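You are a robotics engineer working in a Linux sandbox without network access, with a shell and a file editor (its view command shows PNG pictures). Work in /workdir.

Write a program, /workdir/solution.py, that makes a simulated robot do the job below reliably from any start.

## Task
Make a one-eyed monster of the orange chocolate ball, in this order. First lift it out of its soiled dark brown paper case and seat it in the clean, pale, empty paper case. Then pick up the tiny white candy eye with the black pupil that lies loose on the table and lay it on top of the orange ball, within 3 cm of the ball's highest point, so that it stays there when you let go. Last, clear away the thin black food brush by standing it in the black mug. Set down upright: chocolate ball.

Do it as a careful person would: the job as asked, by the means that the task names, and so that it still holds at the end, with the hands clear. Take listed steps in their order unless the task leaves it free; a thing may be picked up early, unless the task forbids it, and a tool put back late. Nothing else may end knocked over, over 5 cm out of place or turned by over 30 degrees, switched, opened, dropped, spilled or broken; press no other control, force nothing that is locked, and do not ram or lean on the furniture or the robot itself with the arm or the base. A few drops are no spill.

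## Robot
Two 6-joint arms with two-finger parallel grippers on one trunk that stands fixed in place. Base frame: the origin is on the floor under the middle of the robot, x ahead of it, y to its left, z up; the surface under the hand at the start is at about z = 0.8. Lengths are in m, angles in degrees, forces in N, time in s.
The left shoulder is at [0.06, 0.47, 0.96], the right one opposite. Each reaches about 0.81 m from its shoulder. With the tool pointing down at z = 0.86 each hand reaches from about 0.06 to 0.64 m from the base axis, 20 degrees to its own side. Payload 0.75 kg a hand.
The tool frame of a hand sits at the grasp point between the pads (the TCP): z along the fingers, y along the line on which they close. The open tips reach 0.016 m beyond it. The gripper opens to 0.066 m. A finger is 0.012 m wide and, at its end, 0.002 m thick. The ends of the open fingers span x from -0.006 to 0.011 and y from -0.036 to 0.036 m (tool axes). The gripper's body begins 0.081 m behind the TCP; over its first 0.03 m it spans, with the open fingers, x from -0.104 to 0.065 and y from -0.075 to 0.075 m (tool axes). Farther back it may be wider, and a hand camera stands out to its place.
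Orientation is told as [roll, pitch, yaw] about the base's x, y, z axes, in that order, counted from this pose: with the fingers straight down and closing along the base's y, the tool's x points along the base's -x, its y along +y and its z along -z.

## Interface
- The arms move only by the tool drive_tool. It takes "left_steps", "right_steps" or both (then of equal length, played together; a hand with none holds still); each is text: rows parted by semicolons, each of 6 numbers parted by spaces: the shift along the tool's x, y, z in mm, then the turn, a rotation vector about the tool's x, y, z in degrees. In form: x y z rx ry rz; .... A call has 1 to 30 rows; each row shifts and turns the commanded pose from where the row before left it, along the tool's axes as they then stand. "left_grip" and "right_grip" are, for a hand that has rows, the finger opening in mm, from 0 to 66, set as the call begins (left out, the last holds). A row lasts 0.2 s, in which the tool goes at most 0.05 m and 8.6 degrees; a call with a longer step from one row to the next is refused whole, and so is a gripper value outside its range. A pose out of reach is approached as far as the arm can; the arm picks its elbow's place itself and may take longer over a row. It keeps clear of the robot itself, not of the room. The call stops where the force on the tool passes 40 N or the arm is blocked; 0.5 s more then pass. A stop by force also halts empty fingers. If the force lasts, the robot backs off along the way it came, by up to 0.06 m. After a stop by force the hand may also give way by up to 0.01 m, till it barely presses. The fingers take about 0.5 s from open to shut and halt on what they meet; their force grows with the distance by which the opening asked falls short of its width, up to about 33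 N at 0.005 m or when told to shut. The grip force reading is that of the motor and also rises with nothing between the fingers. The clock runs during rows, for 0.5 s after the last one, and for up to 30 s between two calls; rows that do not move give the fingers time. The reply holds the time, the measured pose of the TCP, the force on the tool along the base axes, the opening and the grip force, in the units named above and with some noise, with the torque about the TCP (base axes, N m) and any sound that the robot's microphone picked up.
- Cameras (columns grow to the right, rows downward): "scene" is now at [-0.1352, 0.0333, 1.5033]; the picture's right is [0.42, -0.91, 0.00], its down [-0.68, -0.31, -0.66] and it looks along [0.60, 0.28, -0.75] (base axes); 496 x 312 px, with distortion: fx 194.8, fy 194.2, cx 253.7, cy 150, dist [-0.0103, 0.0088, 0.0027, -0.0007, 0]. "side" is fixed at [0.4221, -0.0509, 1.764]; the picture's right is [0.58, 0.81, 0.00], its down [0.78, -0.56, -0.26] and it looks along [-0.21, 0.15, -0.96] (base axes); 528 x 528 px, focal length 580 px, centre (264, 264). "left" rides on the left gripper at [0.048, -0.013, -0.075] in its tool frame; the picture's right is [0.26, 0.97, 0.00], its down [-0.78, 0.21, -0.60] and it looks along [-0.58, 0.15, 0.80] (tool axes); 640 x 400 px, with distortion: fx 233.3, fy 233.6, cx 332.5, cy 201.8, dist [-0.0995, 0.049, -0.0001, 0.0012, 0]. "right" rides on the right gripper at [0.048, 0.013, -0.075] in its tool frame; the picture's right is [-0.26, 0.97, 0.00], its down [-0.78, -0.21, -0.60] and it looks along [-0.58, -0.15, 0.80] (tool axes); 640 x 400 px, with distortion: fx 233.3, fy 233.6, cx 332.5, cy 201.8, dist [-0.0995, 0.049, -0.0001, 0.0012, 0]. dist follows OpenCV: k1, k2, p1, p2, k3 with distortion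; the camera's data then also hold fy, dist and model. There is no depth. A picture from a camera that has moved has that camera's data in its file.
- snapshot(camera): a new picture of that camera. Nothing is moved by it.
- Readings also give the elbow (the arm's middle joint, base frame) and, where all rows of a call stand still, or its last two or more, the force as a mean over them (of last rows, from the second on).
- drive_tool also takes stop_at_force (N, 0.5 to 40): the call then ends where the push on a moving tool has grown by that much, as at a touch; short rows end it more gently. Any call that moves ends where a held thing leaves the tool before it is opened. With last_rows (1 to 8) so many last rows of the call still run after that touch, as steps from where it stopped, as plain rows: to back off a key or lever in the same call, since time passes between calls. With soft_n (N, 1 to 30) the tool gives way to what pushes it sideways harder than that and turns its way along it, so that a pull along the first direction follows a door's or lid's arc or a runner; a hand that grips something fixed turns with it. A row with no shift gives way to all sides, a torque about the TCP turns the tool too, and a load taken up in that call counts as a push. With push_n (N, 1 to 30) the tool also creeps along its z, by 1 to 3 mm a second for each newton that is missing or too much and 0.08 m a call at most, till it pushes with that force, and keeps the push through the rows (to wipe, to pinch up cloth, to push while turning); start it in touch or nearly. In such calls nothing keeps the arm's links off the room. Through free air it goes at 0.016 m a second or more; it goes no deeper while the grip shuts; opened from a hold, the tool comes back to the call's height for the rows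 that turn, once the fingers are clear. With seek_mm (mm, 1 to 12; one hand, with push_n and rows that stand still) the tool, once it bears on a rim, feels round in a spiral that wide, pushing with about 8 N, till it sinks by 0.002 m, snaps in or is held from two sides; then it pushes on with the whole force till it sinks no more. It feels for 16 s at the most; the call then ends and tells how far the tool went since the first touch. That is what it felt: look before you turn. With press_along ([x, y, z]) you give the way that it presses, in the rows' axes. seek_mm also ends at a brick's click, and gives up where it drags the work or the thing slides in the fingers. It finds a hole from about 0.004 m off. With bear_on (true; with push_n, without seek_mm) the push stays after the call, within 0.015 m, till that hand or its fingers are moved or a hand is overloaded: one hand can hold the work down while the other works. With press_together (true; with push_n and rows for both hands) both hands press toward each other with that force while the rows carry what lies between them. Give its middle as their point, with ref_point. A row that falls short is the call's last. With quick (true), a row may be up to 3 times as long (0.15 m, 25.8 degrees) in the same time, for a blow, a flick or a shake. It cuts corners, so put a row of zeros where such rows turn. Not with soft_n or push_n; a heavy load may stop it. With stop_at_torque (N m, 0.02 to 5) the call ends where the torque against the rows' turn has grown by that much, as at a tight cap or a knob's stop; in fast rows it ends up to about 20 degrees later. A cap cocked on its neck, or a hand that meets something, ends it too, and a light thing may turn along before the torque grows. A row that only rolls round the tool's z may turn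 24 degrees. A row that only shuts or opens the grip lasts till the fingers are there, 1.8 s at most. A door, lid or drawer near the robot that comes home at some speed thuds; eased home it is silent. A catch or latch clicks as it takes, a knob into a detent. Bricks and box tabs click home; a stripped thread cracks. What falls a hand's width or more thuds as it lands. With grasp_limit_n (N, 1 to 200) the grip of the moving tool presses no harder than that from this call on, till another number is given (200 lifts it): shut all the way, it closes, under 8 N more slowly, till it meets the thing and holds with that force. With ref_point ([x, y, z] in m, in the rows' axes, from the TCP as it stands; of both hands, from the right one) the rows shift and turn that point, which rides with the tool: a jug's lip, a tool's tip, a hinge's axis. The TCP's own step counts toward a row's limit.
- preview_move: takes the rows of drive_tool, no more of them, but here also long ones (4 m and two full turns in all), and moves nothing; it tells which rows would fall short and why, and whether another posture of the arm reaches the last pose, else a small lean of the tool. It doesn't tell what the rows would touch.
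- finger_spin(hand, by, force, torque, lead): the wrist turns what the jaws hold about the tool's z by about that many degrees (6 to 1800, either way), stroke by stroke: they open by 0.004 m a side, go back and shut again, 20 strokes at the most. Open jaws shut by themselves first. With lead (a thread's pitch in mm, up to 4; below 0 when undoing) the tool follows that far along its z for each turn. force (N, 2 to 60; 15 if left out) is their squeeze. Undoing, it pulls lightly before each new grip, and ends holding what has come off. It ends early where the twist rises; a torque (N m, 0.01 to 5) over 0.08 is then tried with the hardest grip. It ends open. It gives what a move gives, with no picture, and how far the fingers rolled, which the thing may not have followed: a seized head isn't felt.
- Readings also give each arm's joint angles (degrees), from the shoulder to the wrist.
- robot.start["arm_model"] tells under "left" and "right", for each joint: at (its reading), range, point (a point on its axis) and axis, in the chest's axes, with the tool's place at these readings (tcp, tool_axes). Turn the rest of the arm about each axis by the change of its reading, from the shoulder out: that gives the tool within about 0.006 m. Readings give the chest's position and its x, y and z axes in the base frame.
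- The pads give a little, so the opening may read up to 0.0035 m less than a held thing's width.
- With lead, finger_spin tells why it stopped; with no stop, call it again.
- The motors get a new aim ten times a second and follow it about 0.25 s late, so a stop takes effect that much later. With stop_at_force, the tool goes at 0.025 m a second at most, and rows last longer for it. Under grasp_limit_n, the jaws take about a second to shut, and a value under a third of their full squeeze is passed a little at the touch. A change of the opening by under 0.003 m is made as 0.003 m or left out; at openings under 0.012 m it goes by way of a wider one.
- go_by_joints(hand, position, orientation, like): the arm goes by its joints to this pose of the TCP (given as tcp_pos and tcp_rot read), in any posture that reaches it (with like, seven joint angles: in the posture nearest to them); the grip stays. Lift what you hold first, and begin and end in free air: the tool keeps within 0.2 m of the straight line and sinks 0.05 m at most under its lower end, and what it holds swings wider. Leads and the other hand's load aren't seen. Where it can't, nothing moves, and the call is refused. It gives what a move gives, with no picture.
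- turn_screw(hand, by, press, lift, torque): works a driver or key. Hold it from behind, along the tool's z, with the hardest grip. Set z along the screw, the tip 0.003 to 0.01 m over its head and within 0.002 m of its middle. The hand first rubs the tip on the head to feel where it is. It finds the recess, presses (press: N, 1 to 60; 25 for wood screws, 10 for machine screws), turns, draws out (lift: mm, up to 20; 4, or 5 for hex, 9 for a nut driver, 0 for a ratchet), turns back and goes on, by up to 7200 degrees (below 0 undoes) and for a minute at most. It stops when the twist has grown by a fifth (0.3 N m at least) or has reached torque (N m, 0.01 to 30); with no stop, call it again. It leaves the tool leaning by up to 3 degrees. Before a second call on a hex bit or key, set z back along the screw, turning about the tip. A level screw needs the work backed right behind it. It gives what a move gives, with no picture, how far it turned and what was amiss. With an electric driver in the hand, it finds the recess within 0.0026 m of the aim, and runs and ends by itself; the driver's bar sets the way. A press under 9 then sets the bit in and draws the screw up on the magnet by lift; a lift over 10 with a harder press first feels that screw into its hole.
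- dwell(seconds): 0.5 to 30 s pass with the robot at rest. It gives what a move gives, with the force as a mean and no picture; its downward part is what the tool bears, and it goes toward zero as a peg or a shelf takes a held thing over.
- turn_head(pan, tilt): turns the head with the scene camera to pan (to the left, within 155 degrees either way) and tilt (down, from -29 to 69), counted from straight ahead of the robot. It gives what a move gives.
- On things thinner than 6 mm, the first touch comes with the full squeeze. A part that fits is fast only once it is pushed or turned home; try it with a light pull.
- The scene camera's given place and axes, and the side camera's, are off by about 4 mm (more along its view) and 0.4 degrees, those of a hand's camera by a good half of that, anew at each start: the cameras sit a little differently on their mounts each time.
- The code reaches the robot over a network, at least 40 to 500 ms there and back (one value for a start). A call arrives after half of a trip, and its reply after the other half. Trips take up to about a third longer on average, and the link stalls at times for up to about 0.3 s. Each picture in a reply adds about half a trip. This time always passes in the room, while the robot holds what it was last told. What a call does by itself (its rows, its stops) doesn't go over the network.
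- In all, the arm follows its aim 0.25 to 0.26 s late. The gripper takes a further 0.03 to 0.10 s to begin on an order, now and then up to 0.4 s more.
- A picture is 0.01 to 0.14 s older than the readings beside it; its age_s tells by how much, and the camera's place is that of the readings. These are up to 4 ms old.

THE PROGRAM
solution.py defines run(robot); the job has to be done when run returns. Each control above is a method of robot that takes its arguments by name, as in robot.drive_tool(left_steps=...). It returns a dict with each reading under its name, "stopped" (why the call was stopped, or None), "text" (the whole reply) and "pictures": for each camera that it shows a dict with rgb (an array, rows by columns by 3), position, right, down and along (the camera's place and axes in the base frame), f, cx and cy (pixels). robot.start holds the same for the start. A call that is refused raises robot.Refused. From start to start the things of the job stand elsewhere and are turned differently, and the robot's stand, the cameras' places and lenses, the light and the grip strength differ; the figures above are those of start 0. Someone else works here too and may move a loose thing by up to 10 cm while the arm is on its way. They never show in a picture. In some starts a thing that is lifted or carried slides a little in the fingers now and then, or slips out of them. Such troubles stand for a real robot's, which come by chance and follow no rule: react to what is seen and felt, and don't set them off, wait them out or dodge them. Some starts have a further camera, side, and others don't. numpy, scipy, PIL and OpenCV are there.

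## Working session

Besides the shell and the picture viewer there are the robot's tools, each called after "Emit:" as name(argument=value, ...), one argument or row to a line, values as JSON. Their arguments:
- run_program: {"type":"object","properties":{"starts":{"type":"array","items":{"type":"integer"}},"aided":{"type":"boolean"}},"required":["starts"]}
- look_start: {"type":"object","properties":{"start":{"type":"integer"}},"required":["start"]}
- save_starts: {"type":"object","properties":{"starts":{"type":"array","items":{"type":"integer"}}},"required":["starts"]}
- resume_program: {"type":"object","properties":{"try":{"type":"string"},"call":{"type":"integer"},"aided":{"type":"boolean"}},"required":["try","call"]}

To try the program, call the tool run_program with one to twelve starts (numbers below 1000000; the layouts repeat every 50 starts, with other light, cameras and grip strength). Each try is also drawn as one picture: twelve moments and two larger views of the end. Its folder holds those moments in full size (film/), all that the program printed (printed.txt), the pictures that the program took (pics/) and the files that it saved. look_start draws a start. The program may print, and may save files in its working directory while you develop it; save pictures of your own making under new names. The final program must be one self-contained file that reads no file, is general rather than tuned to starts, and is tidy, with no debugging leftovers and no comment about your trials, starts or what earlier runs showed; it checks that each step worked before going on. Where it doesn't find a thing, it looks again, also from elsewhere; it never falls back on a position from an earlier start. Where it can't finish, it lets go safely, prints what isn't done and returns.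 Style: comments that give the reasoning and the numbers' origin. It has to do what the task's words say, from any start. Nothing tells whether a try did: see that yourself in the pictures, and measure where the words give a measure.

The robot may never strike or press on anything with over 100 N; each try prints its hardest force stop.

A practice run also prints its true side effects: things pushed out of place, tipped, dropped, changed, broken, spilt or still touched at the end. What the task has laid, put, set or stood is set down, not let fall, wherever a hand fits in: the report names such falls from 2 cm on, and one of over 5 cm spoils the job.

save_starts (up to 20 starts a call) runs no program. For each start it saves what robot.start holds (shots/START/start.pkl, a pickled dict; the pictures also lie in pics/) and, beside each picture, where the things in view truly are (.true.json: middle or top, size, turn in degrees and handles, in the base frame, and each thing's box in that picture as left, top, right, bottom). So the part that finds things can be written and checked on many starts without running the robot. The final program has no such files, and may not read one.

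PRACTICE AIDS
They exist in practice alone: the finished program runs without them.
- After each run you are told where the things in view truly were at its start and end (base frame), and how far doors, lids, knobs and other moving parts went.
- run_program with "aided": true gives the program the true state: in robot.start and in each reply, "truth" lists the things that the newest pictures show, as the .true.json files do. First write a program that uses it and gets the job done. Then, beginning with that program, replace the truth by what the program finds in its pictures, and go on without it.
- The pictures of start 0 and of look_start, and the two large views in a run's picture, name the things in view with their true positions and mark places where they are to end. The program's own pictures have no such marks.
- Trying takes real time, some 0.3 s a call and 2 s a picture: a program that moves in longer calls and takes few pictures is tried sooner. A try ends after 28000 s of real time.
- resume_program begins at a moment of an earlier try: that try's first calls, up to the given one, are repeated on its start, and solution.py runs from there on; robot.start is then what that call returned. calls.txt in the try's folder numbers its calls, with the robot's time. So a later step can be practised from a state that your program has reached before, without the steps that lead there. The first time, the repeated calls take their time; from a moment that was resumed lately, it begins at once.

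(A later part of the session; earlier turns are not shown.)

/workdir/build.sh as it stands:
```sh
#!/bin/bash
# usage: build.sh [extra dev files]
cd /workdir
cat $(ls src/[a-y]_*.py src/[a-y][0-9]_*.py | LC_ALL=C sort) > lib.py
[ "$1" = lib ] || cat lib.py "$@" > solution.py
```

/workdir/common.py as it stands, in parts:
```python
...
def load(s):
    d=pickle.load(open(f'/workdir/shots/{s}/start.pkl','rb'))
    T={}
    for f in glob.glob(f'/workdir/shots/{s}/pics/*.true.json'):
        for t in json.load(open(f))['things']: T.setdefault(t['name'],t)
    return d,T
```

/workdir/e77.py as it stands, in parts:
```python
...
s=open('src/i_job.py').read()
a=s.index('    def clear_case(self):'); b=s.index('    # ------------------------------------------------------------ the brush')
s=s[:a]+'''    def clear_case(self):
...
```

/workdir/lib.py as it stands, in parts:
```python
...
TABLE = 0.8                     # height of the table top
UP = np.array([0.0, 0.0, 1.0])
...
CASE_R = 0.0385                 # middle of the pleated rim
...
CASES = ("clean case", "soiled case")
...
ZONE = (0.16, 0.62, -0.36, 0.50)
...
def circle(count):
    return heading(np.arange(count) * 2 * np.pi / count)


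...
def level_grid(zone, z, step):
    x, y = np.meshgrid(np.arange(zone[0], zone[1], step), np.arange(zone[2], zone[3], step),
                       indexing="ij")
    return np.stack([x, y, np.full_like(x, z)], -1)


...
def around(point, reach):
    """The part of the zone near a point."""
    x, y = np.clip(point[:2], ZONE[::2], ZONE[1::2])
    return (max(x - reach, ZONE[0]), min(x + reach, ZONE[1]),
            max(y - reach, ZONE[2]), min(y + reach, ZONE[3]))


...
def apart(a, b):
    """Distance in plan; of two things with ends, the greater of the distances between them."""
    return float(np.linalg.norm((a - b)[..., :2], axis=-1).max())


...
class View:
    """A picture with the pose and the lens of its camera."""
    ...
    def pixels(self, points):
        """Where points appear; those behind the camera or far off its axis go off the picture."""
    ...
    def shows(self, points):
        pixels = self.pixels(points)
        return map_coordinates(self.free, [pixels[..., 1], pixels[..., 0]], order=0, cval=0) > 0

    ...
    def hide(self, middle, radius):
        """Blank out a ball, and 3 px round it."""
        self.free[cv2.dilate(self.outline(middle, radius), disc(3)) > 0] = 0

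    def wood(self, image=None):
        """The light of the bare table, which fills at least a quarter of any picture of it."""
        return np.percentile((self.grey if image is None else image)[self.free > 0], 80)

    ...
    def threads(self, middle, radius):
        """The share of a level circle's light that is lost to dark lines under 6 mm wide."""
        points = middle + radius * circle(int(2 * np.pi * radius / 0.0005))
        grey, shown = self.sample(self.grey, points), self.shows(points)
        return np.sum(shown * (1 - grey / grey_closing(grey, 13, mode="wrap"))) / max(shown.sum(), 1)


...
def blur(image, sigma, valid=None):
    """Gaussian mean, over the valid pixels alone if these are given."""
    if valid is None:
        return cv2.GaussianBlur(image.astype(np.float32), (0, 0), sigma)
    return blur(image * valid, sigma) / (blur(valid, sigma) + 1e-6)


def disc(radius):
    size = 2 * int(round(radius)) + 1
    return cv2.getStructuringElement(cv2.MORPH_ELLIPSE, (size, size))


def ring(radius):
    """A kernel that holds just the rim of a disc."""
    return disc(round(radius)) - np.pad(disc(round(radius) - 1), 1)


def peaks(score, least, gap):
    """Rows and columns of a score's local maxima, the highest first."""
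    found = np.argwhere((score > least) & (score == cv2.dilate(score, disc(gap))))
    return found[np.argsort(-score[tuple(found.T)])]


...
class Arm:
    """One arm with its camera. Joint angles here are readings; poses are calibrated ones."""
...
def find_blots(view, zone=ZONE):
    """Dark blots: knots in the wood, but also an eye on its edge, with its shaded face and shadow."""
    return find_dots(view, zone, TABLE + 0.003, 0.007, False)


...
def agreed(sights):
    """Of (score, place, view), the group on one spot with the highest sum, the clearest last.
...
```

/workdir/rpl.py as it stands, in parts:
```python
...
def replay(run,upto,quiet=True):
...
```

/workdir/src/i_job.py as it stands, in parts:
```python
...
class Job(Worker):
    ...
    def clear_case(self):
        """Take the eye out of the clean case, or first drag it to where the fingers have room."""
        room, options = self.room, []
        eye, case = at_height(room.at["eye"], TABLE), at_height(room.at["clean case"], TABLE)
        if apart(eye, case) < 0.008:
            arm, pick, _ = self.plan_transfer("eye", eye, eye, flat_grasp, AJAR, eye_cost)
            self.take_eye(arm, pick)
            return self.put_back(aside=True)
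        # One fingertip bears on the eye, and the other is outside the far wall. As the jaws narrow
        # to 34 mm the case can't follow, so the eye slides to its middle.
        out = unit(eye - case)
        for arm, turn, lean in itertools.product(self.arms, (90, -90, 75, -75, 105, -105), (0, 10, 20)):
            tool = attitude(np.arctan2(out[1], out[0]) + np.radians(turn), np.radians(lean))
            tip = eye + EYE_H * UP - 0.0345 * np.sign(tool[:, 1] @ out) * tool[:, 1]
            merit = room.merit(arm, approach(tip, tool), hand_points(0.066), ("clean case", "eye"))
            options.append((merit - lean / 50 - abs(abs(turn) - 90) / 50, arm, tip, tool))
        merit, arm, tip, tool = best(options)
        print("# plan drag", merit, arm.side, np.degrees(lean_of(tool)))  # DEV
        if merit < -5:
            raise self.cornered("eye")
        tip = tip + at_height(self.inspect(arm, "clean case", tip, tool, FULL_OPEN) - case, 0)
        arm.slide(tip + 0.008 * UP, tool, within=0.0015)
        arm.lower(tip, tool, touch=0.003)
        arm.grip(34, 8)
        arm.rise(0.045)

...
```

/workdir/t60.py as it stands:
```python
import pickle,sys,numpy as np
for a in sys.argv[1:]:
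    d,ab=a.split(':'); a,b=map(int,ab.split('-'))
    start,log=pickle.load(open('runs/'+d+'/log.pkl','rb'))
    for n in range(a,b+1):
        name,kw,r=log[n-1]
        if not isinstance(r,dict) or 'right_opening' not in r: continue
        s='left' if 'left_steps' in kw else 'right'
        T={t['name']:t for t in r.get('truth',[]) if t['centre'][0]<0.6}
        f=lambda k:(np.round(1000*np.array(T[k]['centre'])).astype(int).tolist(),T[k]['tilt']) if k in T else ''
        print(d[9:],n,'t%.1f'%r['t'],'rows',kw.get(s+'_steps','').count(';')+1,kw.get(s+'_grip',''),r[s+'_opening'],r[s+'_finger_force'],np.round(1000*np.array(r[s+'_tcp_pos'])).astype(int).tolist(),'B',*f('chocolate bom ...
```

View /workdir/pics/a.png

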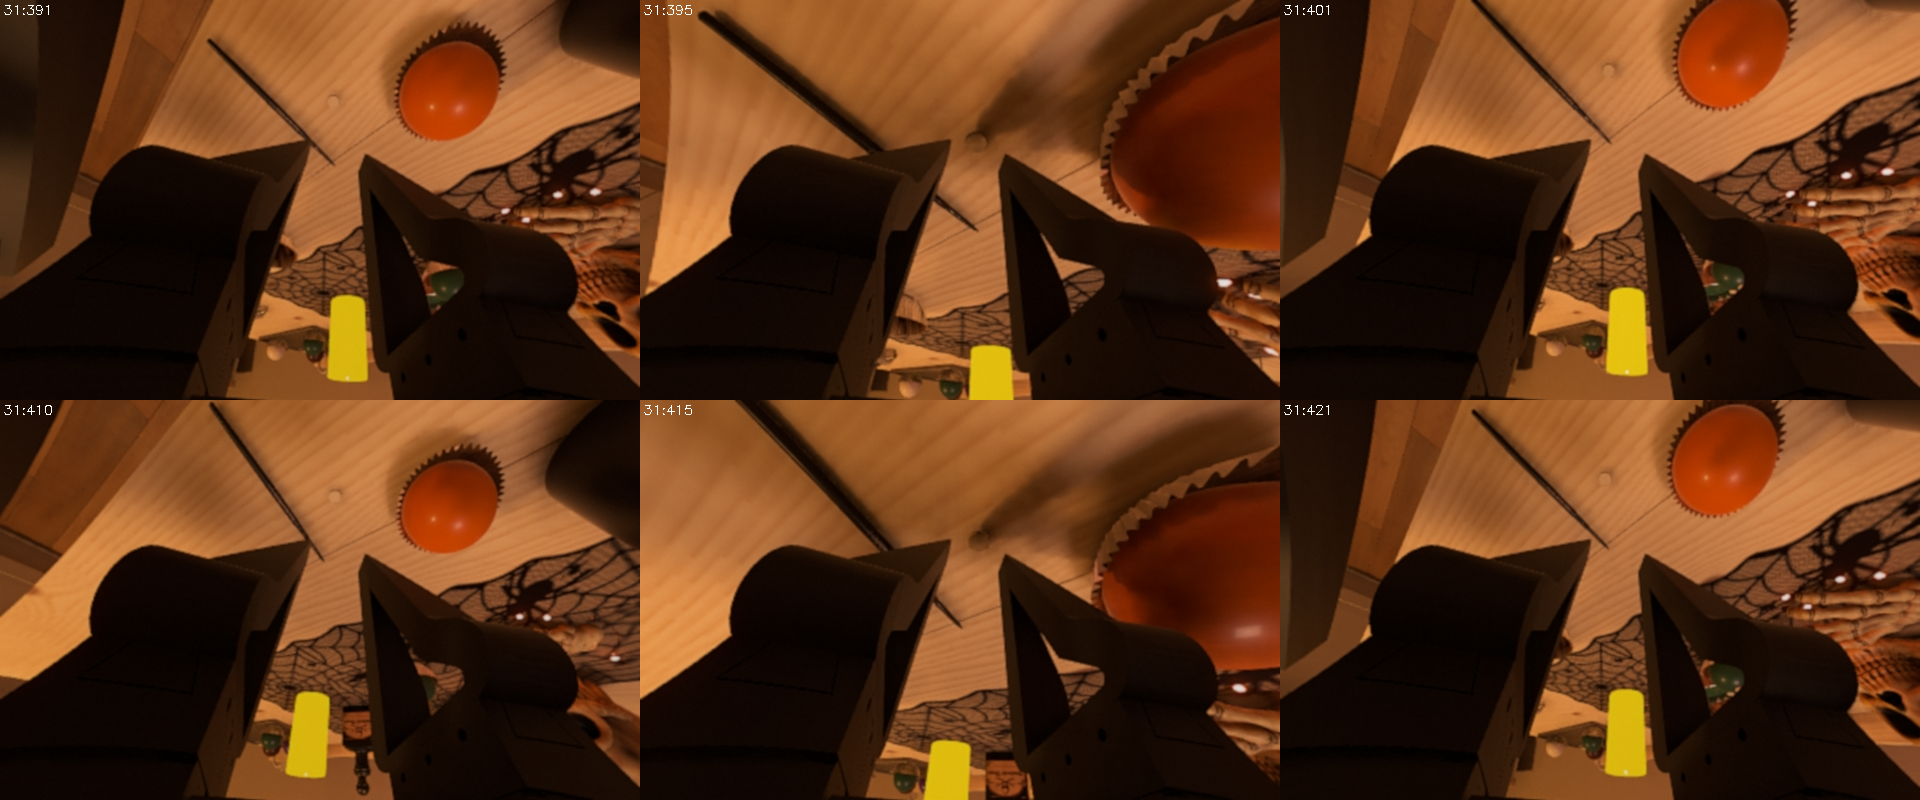

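```bash
cd /workdir && awk '$1>=415' runs/050_start31/out.txt | cut -c1-130 | grep -v 'mug\|blots \[\]\|touch' | head -40; python t60.py 050_start31:440-475 | cut -c1-130 
```

```text
415 # sight eye []
415 Trouble: the eye isn't where it was
421 # search eye [np.float32(0.32455683), array([337.8,  45. , 804. ])]
421 # plan eye left 10.0 0.9532943505479063 10 0
423 # sight ball [array([-0.05,  0.27,  0.21]), array([-0.06,  0.24,  0.16]), array([-0.06,  0.24,  0.15])]
426 # sight ball [array([ 0.22, -0.13, -0.09]), array([ 0.22, -0.13, -0.09]), array([ 0.22, -0.13, -0.09])]
428 # sight eye [array([0.2, 0.2, 0. ])]
434 # sight eye [array([-2.4 ,  6.51,  0.  ])]
441 # eye miss [-0.74  0.36  0.13] 799.5747350236037 [np.float64(0.14834198355674744), np.float64(0.21927739679813385)]
443 # grip eye 0.0096 6.9
443 # low route 7
445 # sight ball [array([-0.01,  0.14, -0.24]), array([-0.02,  0.14, -0.21]), array([-0.02,  0.14, -0.18])]
449 # over ball [-0.46 -0.79 -0.19] False
453 # sight ball [array([ 0.06, -0.4 ,  0.35]), array([ 0.05, -0.39,  0.36]), array([ 0.06, -0.4 ,  0.35])]
453 # eye on ball 0.036795616 [-5.93 -5.07 35.14]
455 # sight ball [array([-0.55, -0.2 ,  2.44]), array([-0.53, -0.22,  2.33]), array([-0.72, -0.01,  2.91])]
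455 # eye on ball 0.030668437 [-11.65  -9.83  32.61]
457 # sight ball [array([ 0.71, -0.43, -1.8 ]), array([ 0.71, -0.43, -1.84]), array([ 0.7 , -0.44, -1.74])]
457 # eye on ball 0.026089549 [ -1.87 -16.55  31.92]
569 Giving up: the eye is nowhere to be seen
31 440 t888.8 rows 2  0.0243 0.2 [334, 43, 816] B E 
31 442 t891.6 rows 4 0 0.0096 6.2 [337, 45, 816] B [378, 118, 833] 0 E [342, 48, 802] 179 
31 443 t892.6 rows 2  0.0096 6.9 [337, 45, 816] B [378, 118, 833] 0 E [342, 48, 802] 179 
31 444 t895.4 rows 11  0.0093 15.1 [377, 112, 888] B [378, 118, 833] 0 E [380, 114, 873] 179 
31 446 t896.9 rows 4  0.0093 15.3 [377, 111, 888] B [378, 118, 833] 0 E [380, 113, 873] 179 
31 447 t898.1 rows 3  0.0093 15.1 [378, 111, 887] B [378, 118, 833] 0 E [382, 113, 872] 180 
31 448 t899.2 rows 3  0.0093 14.9 [378, 110, 884] B [378, 118, 833] 0 E [382, 113, 870] 180 
31 449 t900.4 rows 3  0.0093 15.0 [378, 111, 883] B [378, 118, 833] 0 E [382, 113, 869] 180 
31 450 t902.0 rows 4 24 0.0243 0.1 [379, 111, 883] B [378, 118, 833] 0 E [371, 71, 805] 103 
31 451 t904.7 rows 11  0.0243 0.0 [380, 112, 928] B [378, 118, 833] 0 E [371, 71, 805] 103 
31 452 t906.9 rows 8  0.0243 0.1 [392, 115, 952] B [378, 118, 833] 0 E [371, 71, 805] 103 
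31 454 t910.7 rows 15  0.0243 0.0 [382, 126, 954] B [378, 118, 833] 0 E 
31 456 t915.1 rows 18  0.0243 0.1 [367, 111, 952] B [378, 118, 833] 0 E [371, 71, 805] 103 
31 458 t920.6 rows 24  0.0243 0.0 [388, 124, 939] B [378, 118, 833] 0 E [371, 71, 805] 103 
31 460 t924.3 rows 12  0.0243 0.1 [376, 126, 940] B [378, 118, 833] 0 E 
31 462 t929.3 rows 18  0.0243 0.1 [368, 106, 938] B [378, 118, 833] 0 E [371, 71, 805] 103 
31 464 t936.6 rows 30  0.0243 0.0 [392, 114, 936] B [378, 118, 833] 0 E [371, 71, 805] 103 
31 465 t937.8 rows 3  0.0243 0.0 [393, 115, 937] B [378, 118, 833] 0 E [371, 71, 805] 103 
31 467 t940.9 rows 9  0.0243 0.0 [372, 193, 967] B [378, 118, 833] 0 E 
31 469 t944.1 rows 9  0.0243 0.1 [440, 196, 967] B [378, 118, 833] 0 E 
31 471 t948.4 rows 15  0.0243 0.2 [309, 454, 1065] B [378, 118, 833] 0 E 
31 472 t952.8 rows 19  0.0 19.4 [356, -5, 975] B [378, 118, 833] 0 E 
31 474 t957.9 rows 19  0.0 19.7 [305, -357, 1064] B [378, 118, 833] 0 E [371, 71, 805] 103 
31 475 t962.1 rows 18  0.0243 0.0 [278, 194, 969] B [378, 118, 833] 0 E [371, 71, 805] 103 
```

```bash
cd /workdir && python - <<'EOF'
import pickle, numpy as np, cv2
start,log=pickle.load(open('/workdir/runs/050_start31/log.pkl','rb'))
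import lib
tiles=[]
for n in range(452,570):
    name,kw,r=log[n-1]
    if name!='snapshot' or kw['camera']=='scene': continue
    T=[t for t in r['truth'] if t['name']=='candy eye']
    if not T: continue
    p=r['pictures'][kw['camera']]
    v=lib.View(p)
    c=np.array(T[0]['centre']); u=v.pixels(c)
    d=np.linalg.norm(c-v.place)
    x,y=int(u[0]),int(u[1])
    if d>0.3 or not(40<x<600 and 0<y<380): continue
    im=np.pad(np.asarray(p['rgb']),((50,50),(50,50),(0,0)))[y:y+100,x:x+100]
    im=cv2.resize(im,(240,240),interpolation=cv2.INTER_CUBIC); im=np.clip(im*1.3,0,255).astype(np.uint8)
    cv2.putText(im,'%d %.2f'%(n,d),(2,14),0,0.5,(255,255,255)); tiles.append(im)
print(len(tiles)); tiles=tiles[:18]
while len(tiles)%6: tiles.append(np.zeros_like(tiles[0]))
cv2.imwrite('pics/a.png',np.vstack([np.hstack(tiles[i:i+6]) for i in range(0,len(tiles),6)])[...,::-1])
EOF
```

```text
7
```

View /workdir/pics/a.png

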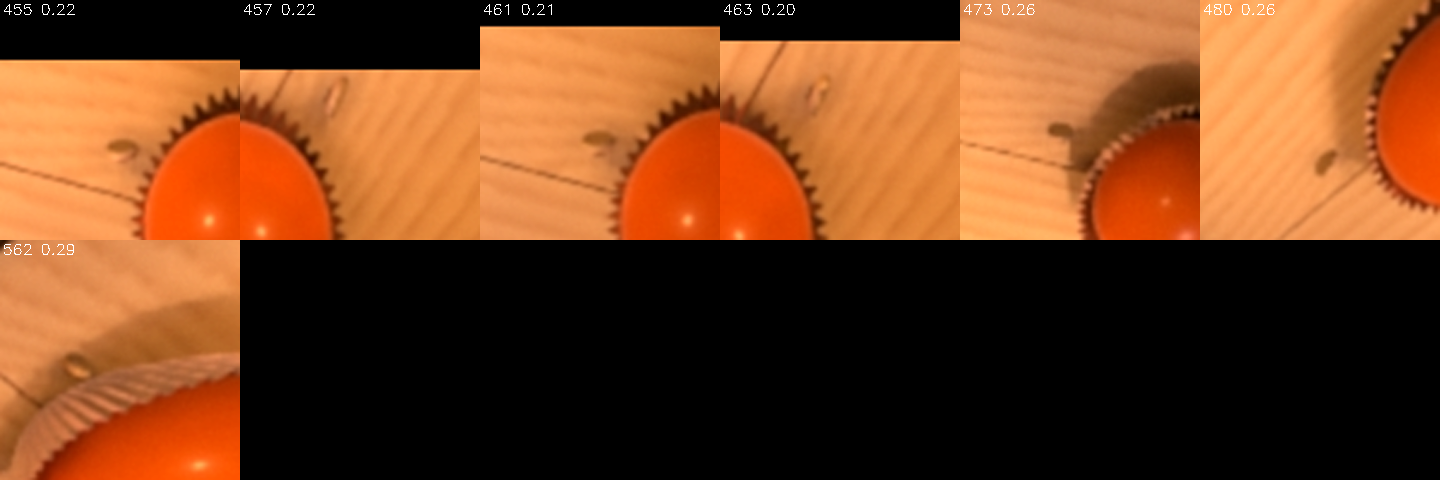

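```bash
cd /workdir && cat src/c_view.py | sed -n '1,140p' | grep -n "def hide" -A14; grep -n "def threads" -A16 src/c_view.py; grep -n "def plan" -A10 src/c_view.py; cat rpl.py; sed -n '/def topple_eye/,/def shift_case/p' src/i_job.py
```

```text
66:    def hide(self, middle, radius):
67-        """Blank out a ball, and 3 px round it."""
68-        self.free[cv2.dilate(self.outline(middle, radius), disc(3)) > 0] = 0
69-
70-    def wood(self, image=None):
71-        """The light of the bare table, which fills at least a quarter of any picture of it."""
72-        return np.percentile((self.grey if image is None else image)[self.free > 0], 80)
73-
74-    def darkness(self, points, aside):
75-        """How much darker the points are than what lies to either side of them."""
76-        ground = np.minimum(self.sample(self.grey, points + aside), self.sample(self.grey, points - aside))
77-        return (1 - self.sample(self.grey, points) / ground) * self.shows(points)
78-
79-    def threads(self, middle, radius):
80-        """The share of a level circle's light that is lost to dark lines under 6 mm wide."""
79:    def threads(self, middle, radius):
80-        """The share of a level circle's light that is lost to dark lines under 6 mm wide."""
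81-        points = middle + radius * circle(int(2 * np.pi * radius / 0.0005))
82-        grey, shown = self.sample(self.grey, points), self.shows(points)
83-        return np.sum(shown * (1 - grey / grey_closing(grey, 13, mode="wrap"))) / max(shown.sum(), 1)
84-
85-
86-def sample(image, pixels):
87-    if image.ndim == 3:
88-        return np.stack([sample(image[..., c], pixels) for c in range(3)], -1)
89-    return map_coordinates(image, [pixels[..., 1], pixels[..., 0]], order=1, mode="nearest")
90-
91-
92-def blur(image, sigma, valid=None):
93-    """Gaussian mean, over the valid pixels alone if these are given."""
94-    if valid is None:
95-        return cv2.GaussianBlur(image.astype(np.float32), (0, 0), sigma)
51:    def plan(self, image, grid):
52-        """The image as seen from straight above on a grid of points, and where it is valid."""
53-        pixels = self.pixels(grid).astype(np.float32)
54-        return (cv2.remap(image, pixels, None, cv2.INTER_LINEAR, borderMode=cv2.BORDER_REPLICATE),
55-                cv2.remap(self.free, pixels, None, cv2.INTER_NEAREST) > 0)
56-
57-    def outline(self, middle, radius):
58-        """A mask of the pixels that a ball covers."""
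59-        way = middle - self.place
60-        first = unit(np.cross(way, self.axes[:, 1]))
61-        out = circle(40)[:, :2] @ [first, unit(np.cross(way, first))]
# replay a logged run offline with lib.py; replay(run, upto) returns the Job as it stood after call upto
import pickle,sys,io,contextlib,lib
from lib import *
class Stop(BaseException): pass
def replay(run,upto,quiet=True):
    start,log=pickle.load(open('/workdir/runs/%s/log.pkl'%run,'rb')); k=[0]; J=[]
    class R:
        class Refused(Exception): pass
        def __getattr__(s,name):
            def call(**kw):
                if k[0]>=upto: raise Stop
                assert log[k[0]][0]==name,(k[0],name,log[k[0]][0]); k[0]+=1; return log[k[0]-1][2]
            return call
    R.start=start
    init=Worker.__init__
    def i2(self,r): init(self,r); J.append(self)
    Worker.__init__=i2
    try:
        with contextlib.redirect_stdout(io.StringIO() if quiet else sys.stdout): lib.run(R())
    except Stop: pass
    Worker.__init__=init
    return J[0]
np.set_printoptions(precision=1,suppress=True,linewidth=200)
    def topple_eye(self, blot):
        """Take a new blot for the eye on its edge, and push it over with the pads, 8 mm up.

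        It leans to one side, and pushed from there it only slides; so the pads go to and fro.
        Along its plane it only rolls; the next push then goes across the way that it has rolled.
        """
        room = self.room
        rolled = at_height(blot - room.knots[-1], 0) if room.knots else np.zeros(3)
        shun = unit(rolled) if 0 < np.linalg.norm(rolled) < 0.06 else np.zeros(3)
        room.knots.append(blot)     # if it doesn't move, it is something else
        first = at_height(blot, TABLE + 0.008)
        # It has 20 mm of play between the pads, so the way back pushes it by 6 mm.
        for away in (blot - room.at["ball"], room.at["ball"] - blot):
            if self.nudge(lambda tool: first + np.outer(np.copysign([0, 0.032, 0.006], tool[:, 1] @ away),
                                                        tool[:, 1]), AJAR, (), shun):
                room.lost["eye"] = blot
                raise Trouble("the eye may have stood on its edge")

    def shift_case(self, name, place, length):
```

```bash
cd /workdir && ./build.sh lib && cat > t80.py <<'EOF'
from rpl import *
import lib
views=[]
look=Arm.look
def l2(self,*a,**k):
    v=look(self,*a,**k); views.append(v); return v
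Arm.look=l2
job=replay('050_start31',520)
room=job.room
print(len(views), {k:1000*v for k,v in room.at.items()}, [1000*k[:2] for k in room.knots])
def dots2(view, zone, z, radius):
    grid = level_grid(zone, z, radius / 5)
    plan, valid = view.plan(view.grey, grid)
    plan, kernel = blur(plan, 1.2, valid), ring(8)
    darkest = cv2.erode(np.where(valid, plan, 255).astype(np.float32), kernel, borderValue=0)
    share = cv2.filter2D(valid.astype(np.float32), -1, kernel / kernel.sum())
    mean = cv2.filter2D(plan*valid, -1, kernel / kernel.sum())/(share+1e-3) + 1
    clearness = (darkest - plan) / mean
    clearness *= valid & (share>0.6) & (np.linalg.norm(grid - view.place, axis=-1) < view.f * radius / 1.4)
    clearness *= mean > 0.22 * view.wood()
    return [(round(float(clearness[r,c]),2),1000*grid[r,c][:2]) for r, c in peaks(clearness, 0.10, 10)]
E=np.array([.371,.071,.803])
for v in views[-36:]:
    for name in CASES: v.hide(room.at[name], CASE_R+0.002)
    d=dots2(v,around(E,0.1),TABLE+0.003,0.007)
    print('%.2f'%np.linalg.norm(v.place-E), int(v.shows(E[None])[0]), [(s,p,round(float(v.threads(np.r_[p/1000,.803],0.012)),3)) for s,p in d if p[0]<480])
EOF
timeout 550 python t80.py 2>&1 | cut -c1-220
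```

```text
Traceback (most recent call last):
  File "/workdir/t80.py", line 8, in <module>
    job=replay('050_start31',520)
  File "/workdir/rpl.py", line 19, in replay
    with contextlib.redirect_stdout(io.StringIO() if quiet else sys.stdout): lib.run(R())
                                                                             ~~~~~~~^^^^^
  File "/workdir/lib.py", line 2183, in run
    elif undone[0] == eye and job.fish_eye():
                              ~~~~~~~~~~~~^^
  File "/workdir/lib.py", line 2024, in fish_eye
    self.achieve(self.clear_case, self.case_is_clear, needs, attempts=8)
    ~~~~~~~~~~~~^^^^^^^^^^^^^^^^^^^^^^^^^^^^^^^^^^^^^^^^^^^^^^^^^^^^^^^^
  File "/workdir/lib.py", line 2157, in achieve
    if check():
       ~~~~~^^
  File "/workdir/lib.py", line 2028, in case_is_clear
    for view in self.views_of(at_height(self.room.at["clean case"], TABLE), 0.18):
                ~~~~~~~~~~~~~^^^^^^^^^^^^^^^^^^^^^^^^^^^^^^^^^^^^^^^^^^^^^^^^^^^^
  File "/workdir/lib.py", line 1476, in <genexpr>
    return filter(None, (self.view_of(spot, distance, yaw) for yaw in (None, 0, 110, -110)))
                         ~~~~~~~~~~~~^^^^^^^^^^^^^^^^^^^^^
  File "/workdir/lib.py", line 1471, in view_of
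    self.hover(arm, tip, tool)
    ~~~~~~~~~~^^^^^^^^^^^^^^^^
  File "/workdir/lib.py", line 1365, in hover
    self.travel(arm, goal)
    ~~~~~~~~~~~^^^^^^^^^^^
  File "/workdir/lib.py", line 1349, in travel
    return arm.follow(lift[1:] + list(path))
           ~~~~~~~~~~^^^^^^^^^^^^^^^^^^^^^^^
  File "/workdir/lib.py", line 462, in follow
    self.send(aims + aims[-1:] * 2)     # two still rows let the joints come to rest
    ~~~~~~~~~^^^^^^^^^^^^^^^^^^^^^^
  File "/workdir/lib.py", line 435, in send
    reply = self.robot.drive_tool(
  File "/workdir/rpl.py", line 12, in call
    assert log[k[0]][0]==name,(k[0],name,log[k[0]][0]); k[0]+=1; return log[k[0]-1][2]
           ^^^^^^^^^^^^^^^^^^
AssertionError: (270, 'drive_tool', 'snapshot')
```

```bash
cd /workdir && sed -i 's/arm.grip(34, 8)/arm.grip(42, 8)/' lib.py && cat >> t80.py <<'EOF'
pickle.dump(([ (v.grey,v.rgb,v.free,v.place,v.axes) for v in views[-36:]]),open('/tmp/v.pkl','wb'))
EOF
timeout 570 python t80.py 2>&1 | cut -c1-220 | tail -40
```

```text
149 {'mug': array([406., 232., 895.]), 'soiled case': array([ 432.7, -160.9,  829. ]), 'clean case': array([377.6, 118.1, 829. ]), 'brush': array([[389.4,   2.2, 803. ],
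       [236.5,   9.5, 803. ]]), 'ball': array([377.6, 118.1, 833.9])} [array([ 538.4, -247.4]), array([ 566.3, -143.9]), array([ 523.8, -219.3]), array([ 598.6, -144. ]), array([ 554.4, -227.5]), array([ 554.8, -267.1]),
0.22 1 []
0.25 0 [(0.11, array([353.6, 151.6]), 0.003)]
0.19 0 []
0.22 1 []
0.12 1 [(0.12, array([335.4,  52.2]), 0.009)]
0.12 0 []
0.18 0 []
0.24 0 []
0.23 1 [(0.12, array([369. ,   1.8]), 0.045)]
0.22 1 []
0.23 0 []
0.22 1 [(0.14, array([367.6,   1.8]), 0.041)]
0.21 1 []
0.24 0 [(0.11, array([352.2,   1.8]), 0.045)]
0.30 0 [(0.1, array([359.2, 153. ]), 0.002)]
0.28 0 []
0.26 1 [(0.22, array([370.4,  78.8]), 0.003)]
0.32 0 []
0.24 0 []
0.27 1 [(0.11, array([369. ,  73.2]), 0.005)]
0.29 0 []
0.22 0 []
0.36 0 []
0.32 0 [(0.16, array([350.8, 147.4]), 0.0)]
0.39 0 [(0.13, array([343.8,   6. ]), 0.043)]
0.38 0 []
0.29 0 []
0.42 0 []
0.20 0 []
0.37 0 []
0.35 0 []
0.35 1 [(0.12, array([370.4,  73.2]), 0.006)]
0.38 0 []
0.46 0 []
0.33 0 []
0.38 0 []
```

```bash
cd /workdir && sed -n 1,50p src/c_view.py; grep -n "def peaks" -A10 src/c_view.py; grep -l "stood on its edge" runs/*/out.txt; grep -c "nowhere" runs/*/out.txt | grep -v ":0"
```

```text
# ---------------------------------------------------------------- pictures

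class View:
    """A picture with the pose and the lens of its camera."""

    def __init__(self, picture):
        self.rgb = picture["rgb"].astype(np.float32)
        self.place = np.array(picture["position"], float)
        self.axes = np.column_stack([picture["right"], picture["down"], picture["along"]])
        self.f = picture["f"]
        self.lens = np.array([[self.f, 0, picture["cx"]],
                              [0, picture.get("fy", self.f), picture["cy"]], [0, 0, 1]])
        self.dist = np.array(picture.get("dist", np.zeros(5)), float)
        self.free = np.ones(self.rgb.shape[:2], np.uint8)   # 0 where the own fingers hide the room
        self.grey = self.rgb[..., 0] + self.rgb[..., 1] + 10    # the warm light has little blue

    def pixels(self, points):
        """Where points appear; those behind the camera or far off its axis go off the picture."""
        local = (np.asarray(points) - self.place) @ self.axes
        depth = np.maximum(local[..., 2], 1e-6)
        x, y = np.clip(local[..., 0] / depth, -4, 4), np.clip(local[..., 1] / depth, -4, 4)
        k1, k2, p1, p2, k3 = self.dist
        rr = x * x + y * y
        gain = np.where(rr < 4, 1 + rr * (k1 + rr * (k2 + rr * k3)), 9.0)
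        u = x * gain + 2 * p1 * x * y + p2 * (rr + 2 * x * x)
        v = y * gain + p1 * (rr + 2 * y * y) + 2 * p2 * x * y
        return np.stack([self.lens[0, 0] * u + self.lens[0, 2],
                         self.lens[1, 1] * v + self.lens[1, 2]], -1)

    def rays(self, pixels):
        flat = cv2.undistortPointsIter(np.asarray(pixels, float).reshape(-1, 1, 2), self.lens,
                                       self.dist, None, None, (cv2.TERM_CRITERIA_COUNT, 20, 0))
        return unit(np.column_stack([flat[:, 0], np.ones(len(flat))]) @ self.axes.T)

    def on_level(self, pixels, z):
        rays = self.rays(pixels)
        return self.place + rays * (z - self.place[2]) / np.minimum(rays[:, 2:], -1e-3)

    def sample(self, image, points):
        return sample(image, self.pixels(points))

    def shows(self, points):
        pixels = self.pixels(points)
        return map_coordinates(self.free, [pixels[..., 1], pixels[..., 0]], order=0, cval=0) > 0

    def seen(self, image, points):
        """The image at those of the points that show; not a number if none does."""
        values, shown = self.sample(image, points), self.shows(points)
        return values[shown] if shown.any() else values * np.nan

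109:def peaks(score, least, gap):
110-    """Rows and columns of a score's local maxima, the highest first."""
111-    found = np.argwhere((score > least) & (score == cv2.dilate(score, disc(gap))))
112-    return found[np.argsort(-score[tuple(found.T)])]
113-
114-
115-def half_way(profiles, starts, span):
116-    """For each row, the fractional index at which a step from starts to starts + span is half done."""
117-    part = np.take_along_axis(profiles, (starts[:, None] + np.arange(span + 1))[..., None], 1)
118-    step = part[:, -2:].mean(1) - part[:, :2].mean(1)
119-    done = np.einsum("nkc,nc->nk", part - part[:, :2].mean(1, keepdims=True), step)
runs/019_start9/out.txt
runs/020_start2/out.txt
runs/021_start6/out.txt
runs/030_start13/out.txt
runs/035_start116/out.txt
runs/036_start116/out.txt
runs/037_start116/out.txt
runs/038_start116/out.txt
runs/039_start116/out.txt
runs/040_start116/out.txt
runs/010_start8/out.txt:2
runs/013_start5/out.txt:1
runs/015_start3/out.txt:1
runs/016_start15/out.txt:1
runs/016_start19/out.txt:1
runs/017_start15/out.txt:1
runs/017_start19/out.txt:1
runs/018_start19/out.txt:1
runs/019_start11/out.txt:1
runs/020_start11/out.txt:1
runs/021_start10/out.txt:1
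runs/022_start23/out.txt:1
runs/023_start1/out.txt:1
runs/025_start3/out.txt:1
runs/026_start73/out.txt:1
runs/027_start0/out.txt:1
runs/027_start8/out.txt:1
runs/033_start101/out.txt:1
runs/035_start116/out.txt:1
runs/040_start116/out.txt:1
runs/042_start31/out.txt:1
runs/043_start134/out.txt:1
runs/045_start31/out.txt:1
runs/048_start31/out.txt:2
runs/049_start31/out.txt:2
runs/050_start31/out.txt:2
```

```bash
cd /workdir && cat > t81.py <<'EOF'
import pickle,glob,sys,os,numpy as np
out=[]
for run in sorted(glob.glob('runs/0*/log.pkl')):
    name=run.split('/')[1]
    if int(name[:3])<10: continue
    txt=open(run.replace('log.pkl','out.txt')).read()
    if 'search eye' not in txt and 'blots' not in txt: continue
    try: start,log=pickle.load(open(run,'rb'))
    except Exception as e: continue
    k=0; seen=set()
    for n,(nm,kw,r) in enumerate(log):
        if nm!='snapshot' or kw['camera'] not in('left','right') or not isinstance(r,dict) or 'truth' not in r: continue
        T=[t for t in r['truth'] if t['name']=='candy eye']
        if not T or not 55<T[0].get('tilt',0)<125 or T[0]['centre'][2]>0.81: continue
        p=r['pictures'][kw['camera']]
        if np.linalg.norm(np.array(T[0]['centre'])-p['position'])>0.32: continue
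        key=(name[9:],n)
        out.append((name,n+1,p,T[0],[t for t in r['truth'] if 'case' in t['name']])); k+=1
    if k: print(name,k,T and T[0].keys())
pickle.dump(out,open('/tmp/edge.pkl','wb'))
EOF
timeout 550 python t81.py
```

```text
010_start8 38 dict_keys(['name', 'centre', 'size', 'yaw', 'tilt', 'foot_top_z'])
015_start3 9 dict_keys(['name', 'centre', 'size', 'yaw', 'tilt', 'foot_top_z'])
017_start19 11 []
019_start9 42 dict_keys(['name', 'centre', 'size', 'yaw', 'tilt', 'foot_top_z'])
020_start2 9 dict_keys(['name', 'centre', 'size', 'yaw', 'tilt', 'foot_top_z'])
021_start10 26 dict_keys(['name', 'centre', 'size', 'yaw', 'tilt', 'foot_top_z'])
021_start6 15 dict_keys(['name', 'centre', 'size', 'yaw', 'tilt', 'foot_top_z'])
022_start23 6 []
030_start13 27 dict_keys(['name', 'centre', 'size', 'yaw', 'tilt', 'foot_top_z'])
036_start116 3 dict_keys(['name', 'centre', 'size', 'yaw', 'tilt', 'foot_top_z'])
037_start116 6 dict_keys(['name', 'centre', 'size', 'yaw', 'tilt', 'foot_top_z'])
038_start116 3 dict_keys(['name', 'centre', 'size', 'yaw', 'tilt', 'foot_top_z'])
039_start116 2 dict_keys(['name', 'centre', 'size', 'yaw', 'tilt', 'foot_top_z'])
050_start31 13 []
```

```bash
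cd /workdir && ./build.sh lib && cat > t82.py <<'EOF'
import pickle,numpy as np,cv2
from lib import *
D=pickle.load(open('/tmp/edge.pkl','rb'))
def hess(view,zone,s=2.3,z=TABLE+0.004):
    grid=level_grid(zone,z,0.001)
    plan,valid=view.plan(view.grey,grid)
    L=blur(np.log(plan),s)
    gx,gy=np.gradient(L); xx,xy=np.gradient(gx); yy=np.gradient(gy,axis=1)
    m=(xx+yy)/2; d=np.hypot((xx-yy)/2,xy)
    return grid,(np.abs(m)-d)*s*s*np.sign(m),plan
tiles=[];res={}
for i,(name,n,p,T,cases) in enumerate(D):
    v=View(p); c=np.array(T['centre']); u=v.pixels(c)
    if not(25<u[0]<615 and 15<u[1]<385): continue
    zone=(c[0]-.04,c[0]+.04,c[1]-.04,c[1]+.04)
    grid,h,plan=hess(v,zone)
    near=np.linalg.norm((grid-c)[...,:2],axis=-1)<0.02
    old=[s for s,q in find_blots(v,zone) if apart(q,c)<0.02]
    r,cc=np.unravel_index(np.argmax(h*near),h.shape)
    res.setdefault(name,[]).append((round(max(old,default=0),2),round(float(h[r,cc]),3)))
    if len(res[name]) in (1,3,6,9):
        im=v.plan(v.rgb,grid)[0]; im=cv2.resize(np.clip(im*1.3,0,255).astype(np.uint8),(200,200),interpolation=cv2.INTER_CUBIC)
        cv2.circle(im,(int(cc*2.5),int(r*2.5)),22,(0,255,0),1)
        cv2.putText(im,'%s %.2f %.3f'%(name[:3],*res[name][-1]),(2,14),0,0.5,(255,255,255)); tiles.append(im)
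for k,v in res.items(): print(k,len(v),'old hits',sum(a>0 for a,b in v),'new',np.percentile([b for a,b in v],[10,30,50,70,90]).round(3))
while len(tiles)%9: tiles.append(np.zeros_like(tiles[0]))
cv2.imwrite('pics/a.png',np.vstack([np.hstack(tiles[i:i+9]) for i in range(0,len(tiles),9)])[...,::-1])
EOF
timeout 500 python t82.py
```

```text
010_start8 22 old hits 10 new [0.04  0.046 0.062 0.08  0.146]
015_start3 6 old hits 0 new [0.02  0.024 0.034 0.043 0.046]
017_start19 3 old hits 3 new [0.057 0.058 0.06  0.064 0.068]
019_start9 33 old hits 13 new [0.04  0.057 0.064 0.081 0.104]
020_start2 7 old hits 7 new [0.056 0.064 0.069 0.075 0.095]
021_start10 16 old hits 0 new [0.054 0.062 0.068 0.073 0.108]
021_start6 7 old hits 6 new [0.027 0.038 0.043 0.058 0.064]
022_start23 5 old hits 0 new [0.064 0.07  0.073 0.074 0.087]
030_start13 20 old hits 18 new [0.044 0.056 0.06  0.077 0.092]
036_start116 3 old hits 1 new [0.091 0.092 0.092 0.102 0.112]
037_start116 6 old hits 3 new [0.086 0.103 0.112 0.126 0.143]
038_start116 3 old hits 1 new [0.059 0.06  0.06  0.081 0.102]
039_start116 2 old hits 1 new [0.105 0.106 0.108 0.11  0.111]
050_start31 9 old hits 1 new [0.034 0.049 0.054 0.06  0.072]
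```

View /workdir/pics/a.png

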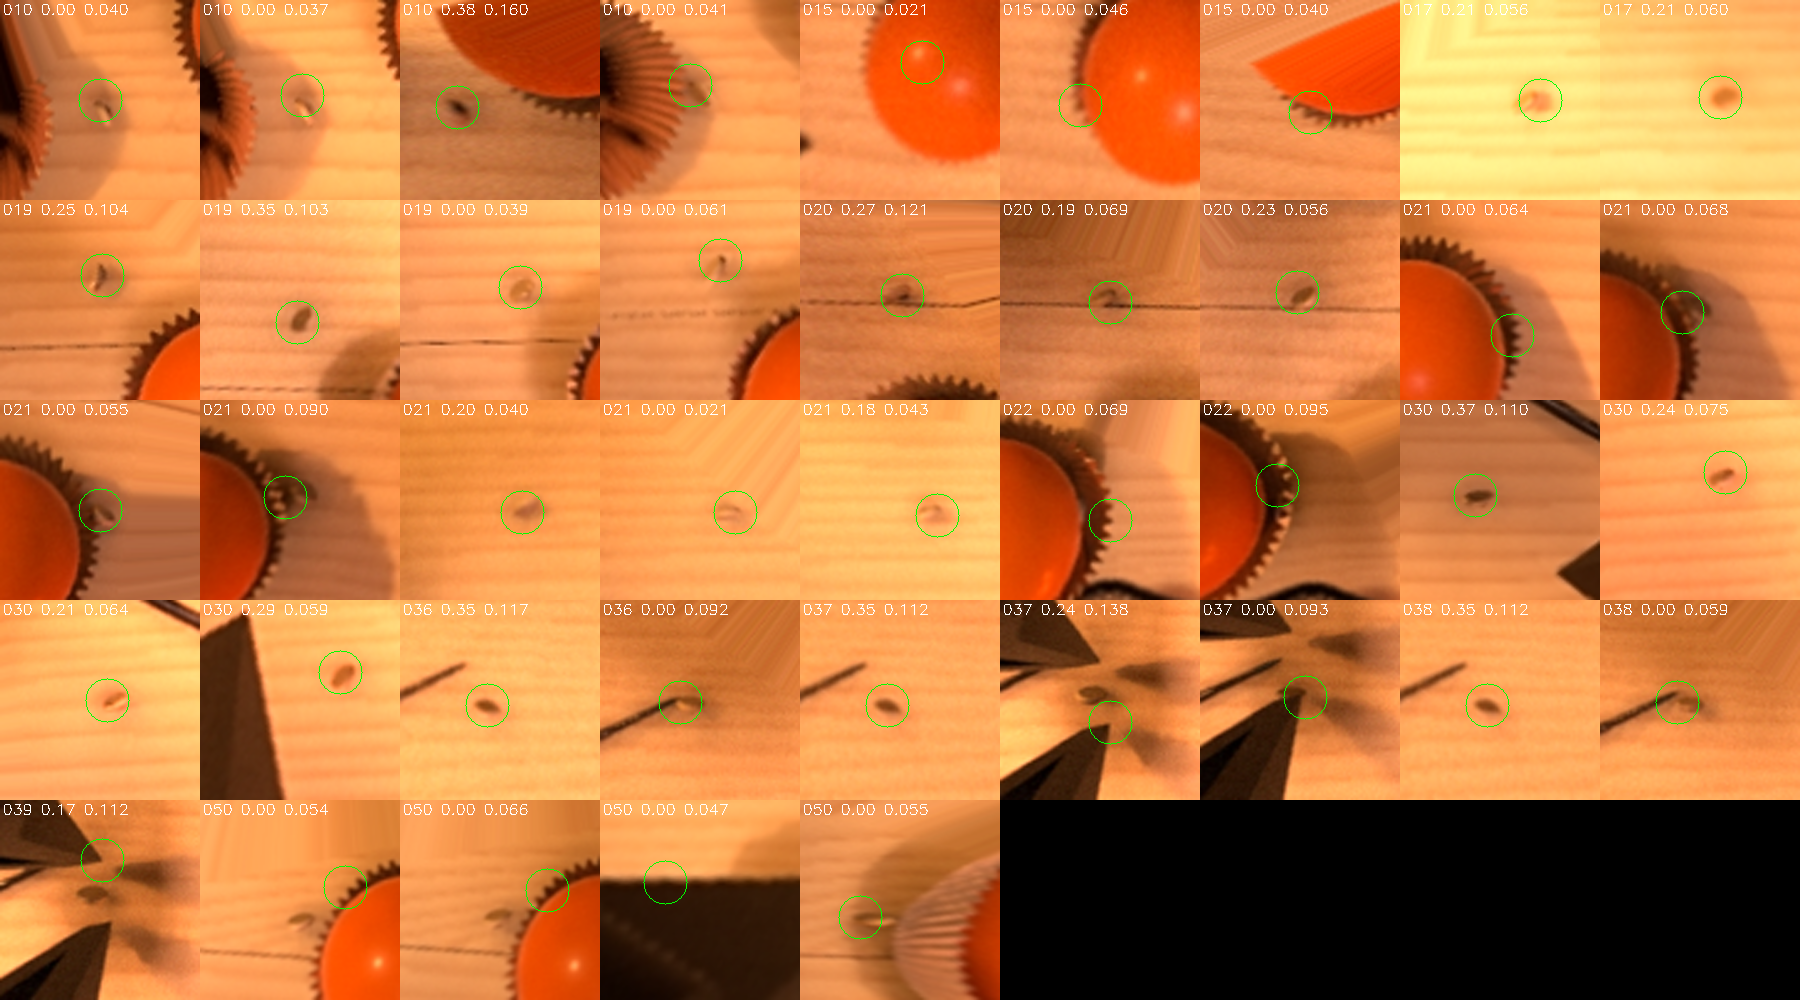

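```bash
cd /workdir && sed -i 's/arm.grip(34, 8)/arm.grip(42, 8)/' lib.py && cat > t83.py <<'EOF'
from rpl import *
import lib
run,upto=sys.argv[1],int(sys.argv[2])
views=[]
look=Arm.look
def l2(self,*a,**k):
    v=look(self,*a,**k); views.append(v); return v
Arm.look=l2
job=replay(run,upto)
room=job.room
out=[]
for v in views[:14]+views[-50:]:
    out.append(dict(rgb=v.rgb.astype(np.uint8),position=v.place,right=v.axes[:,0],down=v.axes[:,1],along=v.axes[:,2],f=v.f,fy=v.lens[1,1],cx=v.lens[0,2],cy=v.lens[1,2],dist=v.dist,free=v.free))
pickle.dump((out,room.at,room.front,room.handle),open('/tmp/v_%s.pkl'%run,'wb'))
print(len(views))
EOF
timeout 570 python t83.py 050_start31 550
```

```text
160
```

```bash
cd /workdir && cat > t84.py <<'EOF'
import pickle,sys
from lib import *
np.set_printoptions(precision=1,suppress=True,linewidth=200)
P,at,front,handle=pickle.load(open('/tmp/v_%s.pkl'%sys.argv[1],'rb'))
def blots(view, zone=ZONE, least=0.03):
    grid = level_grid(zone, TABLE + 0.004, 0.001)
    plan, valid = view.plan(view.grey, grid)
    (xx, xy), (_, yy) = map(np.gradient, np.gradient(blur(np.log(plan), 2.3)))
    clearness = 2.3 ** 2 * (xx + yy - np.hypot(xx - yy, 2 * xy)) / 2
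    clearness *= cv2.erode(valid.astype(np.uint8), disc(5), borderValue=0)
    clearness *= (np.linalg.norm(grid - view.place, axis=-1) < 0.32) & (plan > 0.25 * view.wood())
    return [(clearness[r, c], grid[r, c]) for r, c in peaks(clearness, least, 10) if view.threads(grid[r,c],0.012)<0.03]
V=[]
for p in P:
    v=View(p); v.free=p['free'].copy(); V.append(v)
import time; t=time.time()
knots=[q for v in V[:14] for s,q in blots(v,least=0.025)]
print(len(knots),time.time()-t)
B=[]
for k,v in enumerate(V[14:]):
    for name in CASES: v.hide(at[name],CASE_R)
    v.hide(at['mug']-0.045*UP,0.06)
    b=[(s,q,k) for s,q in blots(v) if all(apart(q,kn)>0.008 for kn in knots) and q[0]>front]
    B+=b
print(len(B))
while B:
    g=agreed(B)
    if len(g)<2: break
    print(len(g),1000*np.mean([q for _,q,_ in g],0)[:2],[round(float(s),3) for s,_,_ in g],[k for *_,k in g])
    B=[b for b in B if not any(b is x for x in g)]
print({k:1000*v for k,v in at.items()},front)
EOF
timeout 500 python t84.py 050_start31
```

```text
42 0.6806740760803223
66
12 [349.  140.3] [0.035, 0.042, 0.05, 0.053, 0.054, 0.055, 0.061, 0.065, 0.076, 0.078, 0.081, 0.097] [5, 13, 17, 16, 9, 26, 10, 4, 9, 0, 16, 5]
9 [336.4  52.8] [0.032, 0.033, 0.034, 0.035, 0.044, 0.052, 0.082, 0.097, 0.124] [6, 4, 1, 3, 5, 0, 2, 8, 7]
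2 [ 510. -102.] [0.086, 0.114] [8, 7]
2 [606.5 116.5] [0.061, 0.075] [47, 29]
{'mug': array([406., 232., 895.]), 'soiled case': array([ 432.7, -160.9,  829. ]), 'clean case': array([379.6, 108.3, 829. ]), 'brush': array([[389.4,   2.2, 803. ],
       [236.5,   9.5, 803. ]]), 'ball': array([379.6, 108.3, 833.9])} 0.2300000000000001
```

```bash
cd /workdir && sed -i 's/^B=\[\]/B=[]; at["clean case"]=np.array([.3776,.1181,.829])/' t84.py && timeout 500 python t84.py 050_start31
```

```text
42 0.6473429203033447
54
9 [336.4  52.8] [0.032, 0.033, 0.034, 0.035, 0.044, 0.052, 0.082, 0.097, 0.124] [6, 4, 1, 3, 5, 0, 2, 8, 7]
2 [ 510. -102.] [0.086, 0.114] [8, 7]
2 [606.5 116.5] [0.061, 0.075] [47, 29]
2 [369.   71.5] [0.063, 0.067] [22, 19]
{'mug': array([406., 232., 895.]), 'soiled case': array([ 432.7, -160.9,  829. ]), 'clean case': array([377.6, 118.1, 829. ]), 'brush': array([[389.4,   2.2, 803. ],
       [236.5,   9.5, 803. ]]), 'ball': array([379.6, 108.3, 833.9])} 0.2300000000000001
```

```bash
cd /workdir && grep -n "def look" -A16 src/d_arm.py; grep -n "self.load" src/d_arm.py; grep -n "find_dots\|find_blots\|knots" src/*.py | cut -c1-150
```

```text
281:    def look(self):
282-        view = View(self.robot.snapshot(camera=self.side)["pictures"][self.side])
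283-        view.arm, view.q, view.opening = self, self.q.copy(), self.opening
284-        self.mount(view, self.q)
285-        self.mask_fingers(view)
286-        return view
287-
288-    def mask_links(self, view):
289-        """Blank out the arm in the head's picture: its links are 60 mm thick, its hand 110 mm."""
290-        _, shoulder, elbow, _, wrist, _ = self.chain.walk(self.q + self.offsets)[2]
291-        tip, tool = self.pose()
292-        for first, last, radius in ((shoulder, elbow, 0.03), (elbow, wrist, 0.03),
293-                                    (wrist, tip - 0.05 * tool[:, 2], 0.055)):
294-            for point in np.linspace(first, last, 14):
295-                view.hide(point, radius)
296-
297-    def mask_fingers(self, view):
87:        self.load = np.empty((0, 3))    # points of what it holds, from the tips in tool axes
src/f2_eye.py:3:def find_dots(view, zone, z, radius, wary):
src/f2_eye.py:52:    sights = find_dots(view, zone, z, PUPIL_R, wary) + find_backs(view, zone, z, wary)
src/f2_eye.py:56:def find_blots(view, zone=ZONE):
src/f2_eye.py:57:    """Dark blots: knots in the wood, but also an eye on its edge, with its shaded face and shadow."""
src/f2_eye.py:58:    return find_dots(view, zone, TABLE + 0.003, 0.007, False)
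src/g_room.py:39:        self.knots = []                     # the dark blots that the table had from the start
src/h_work.py:127:        room.knots = [place for view in views for _, place in find_blots(view)]
src/i_job.py:241:            blots += [(score, place, view) for score, place in find_blots(view, around(hint, 0.16))
src/i_job.py:242:                      if all(apart(place, knot) > 0.008 for knot in room.knots)
src/i_job.py:282:        rolled = at_height(blot - room.knots[-1], 0) if room.knots else np.zeros(3)
src/i_job.py:284:        room.knots.append(blot)     # if it doesn't move, it is something else
```

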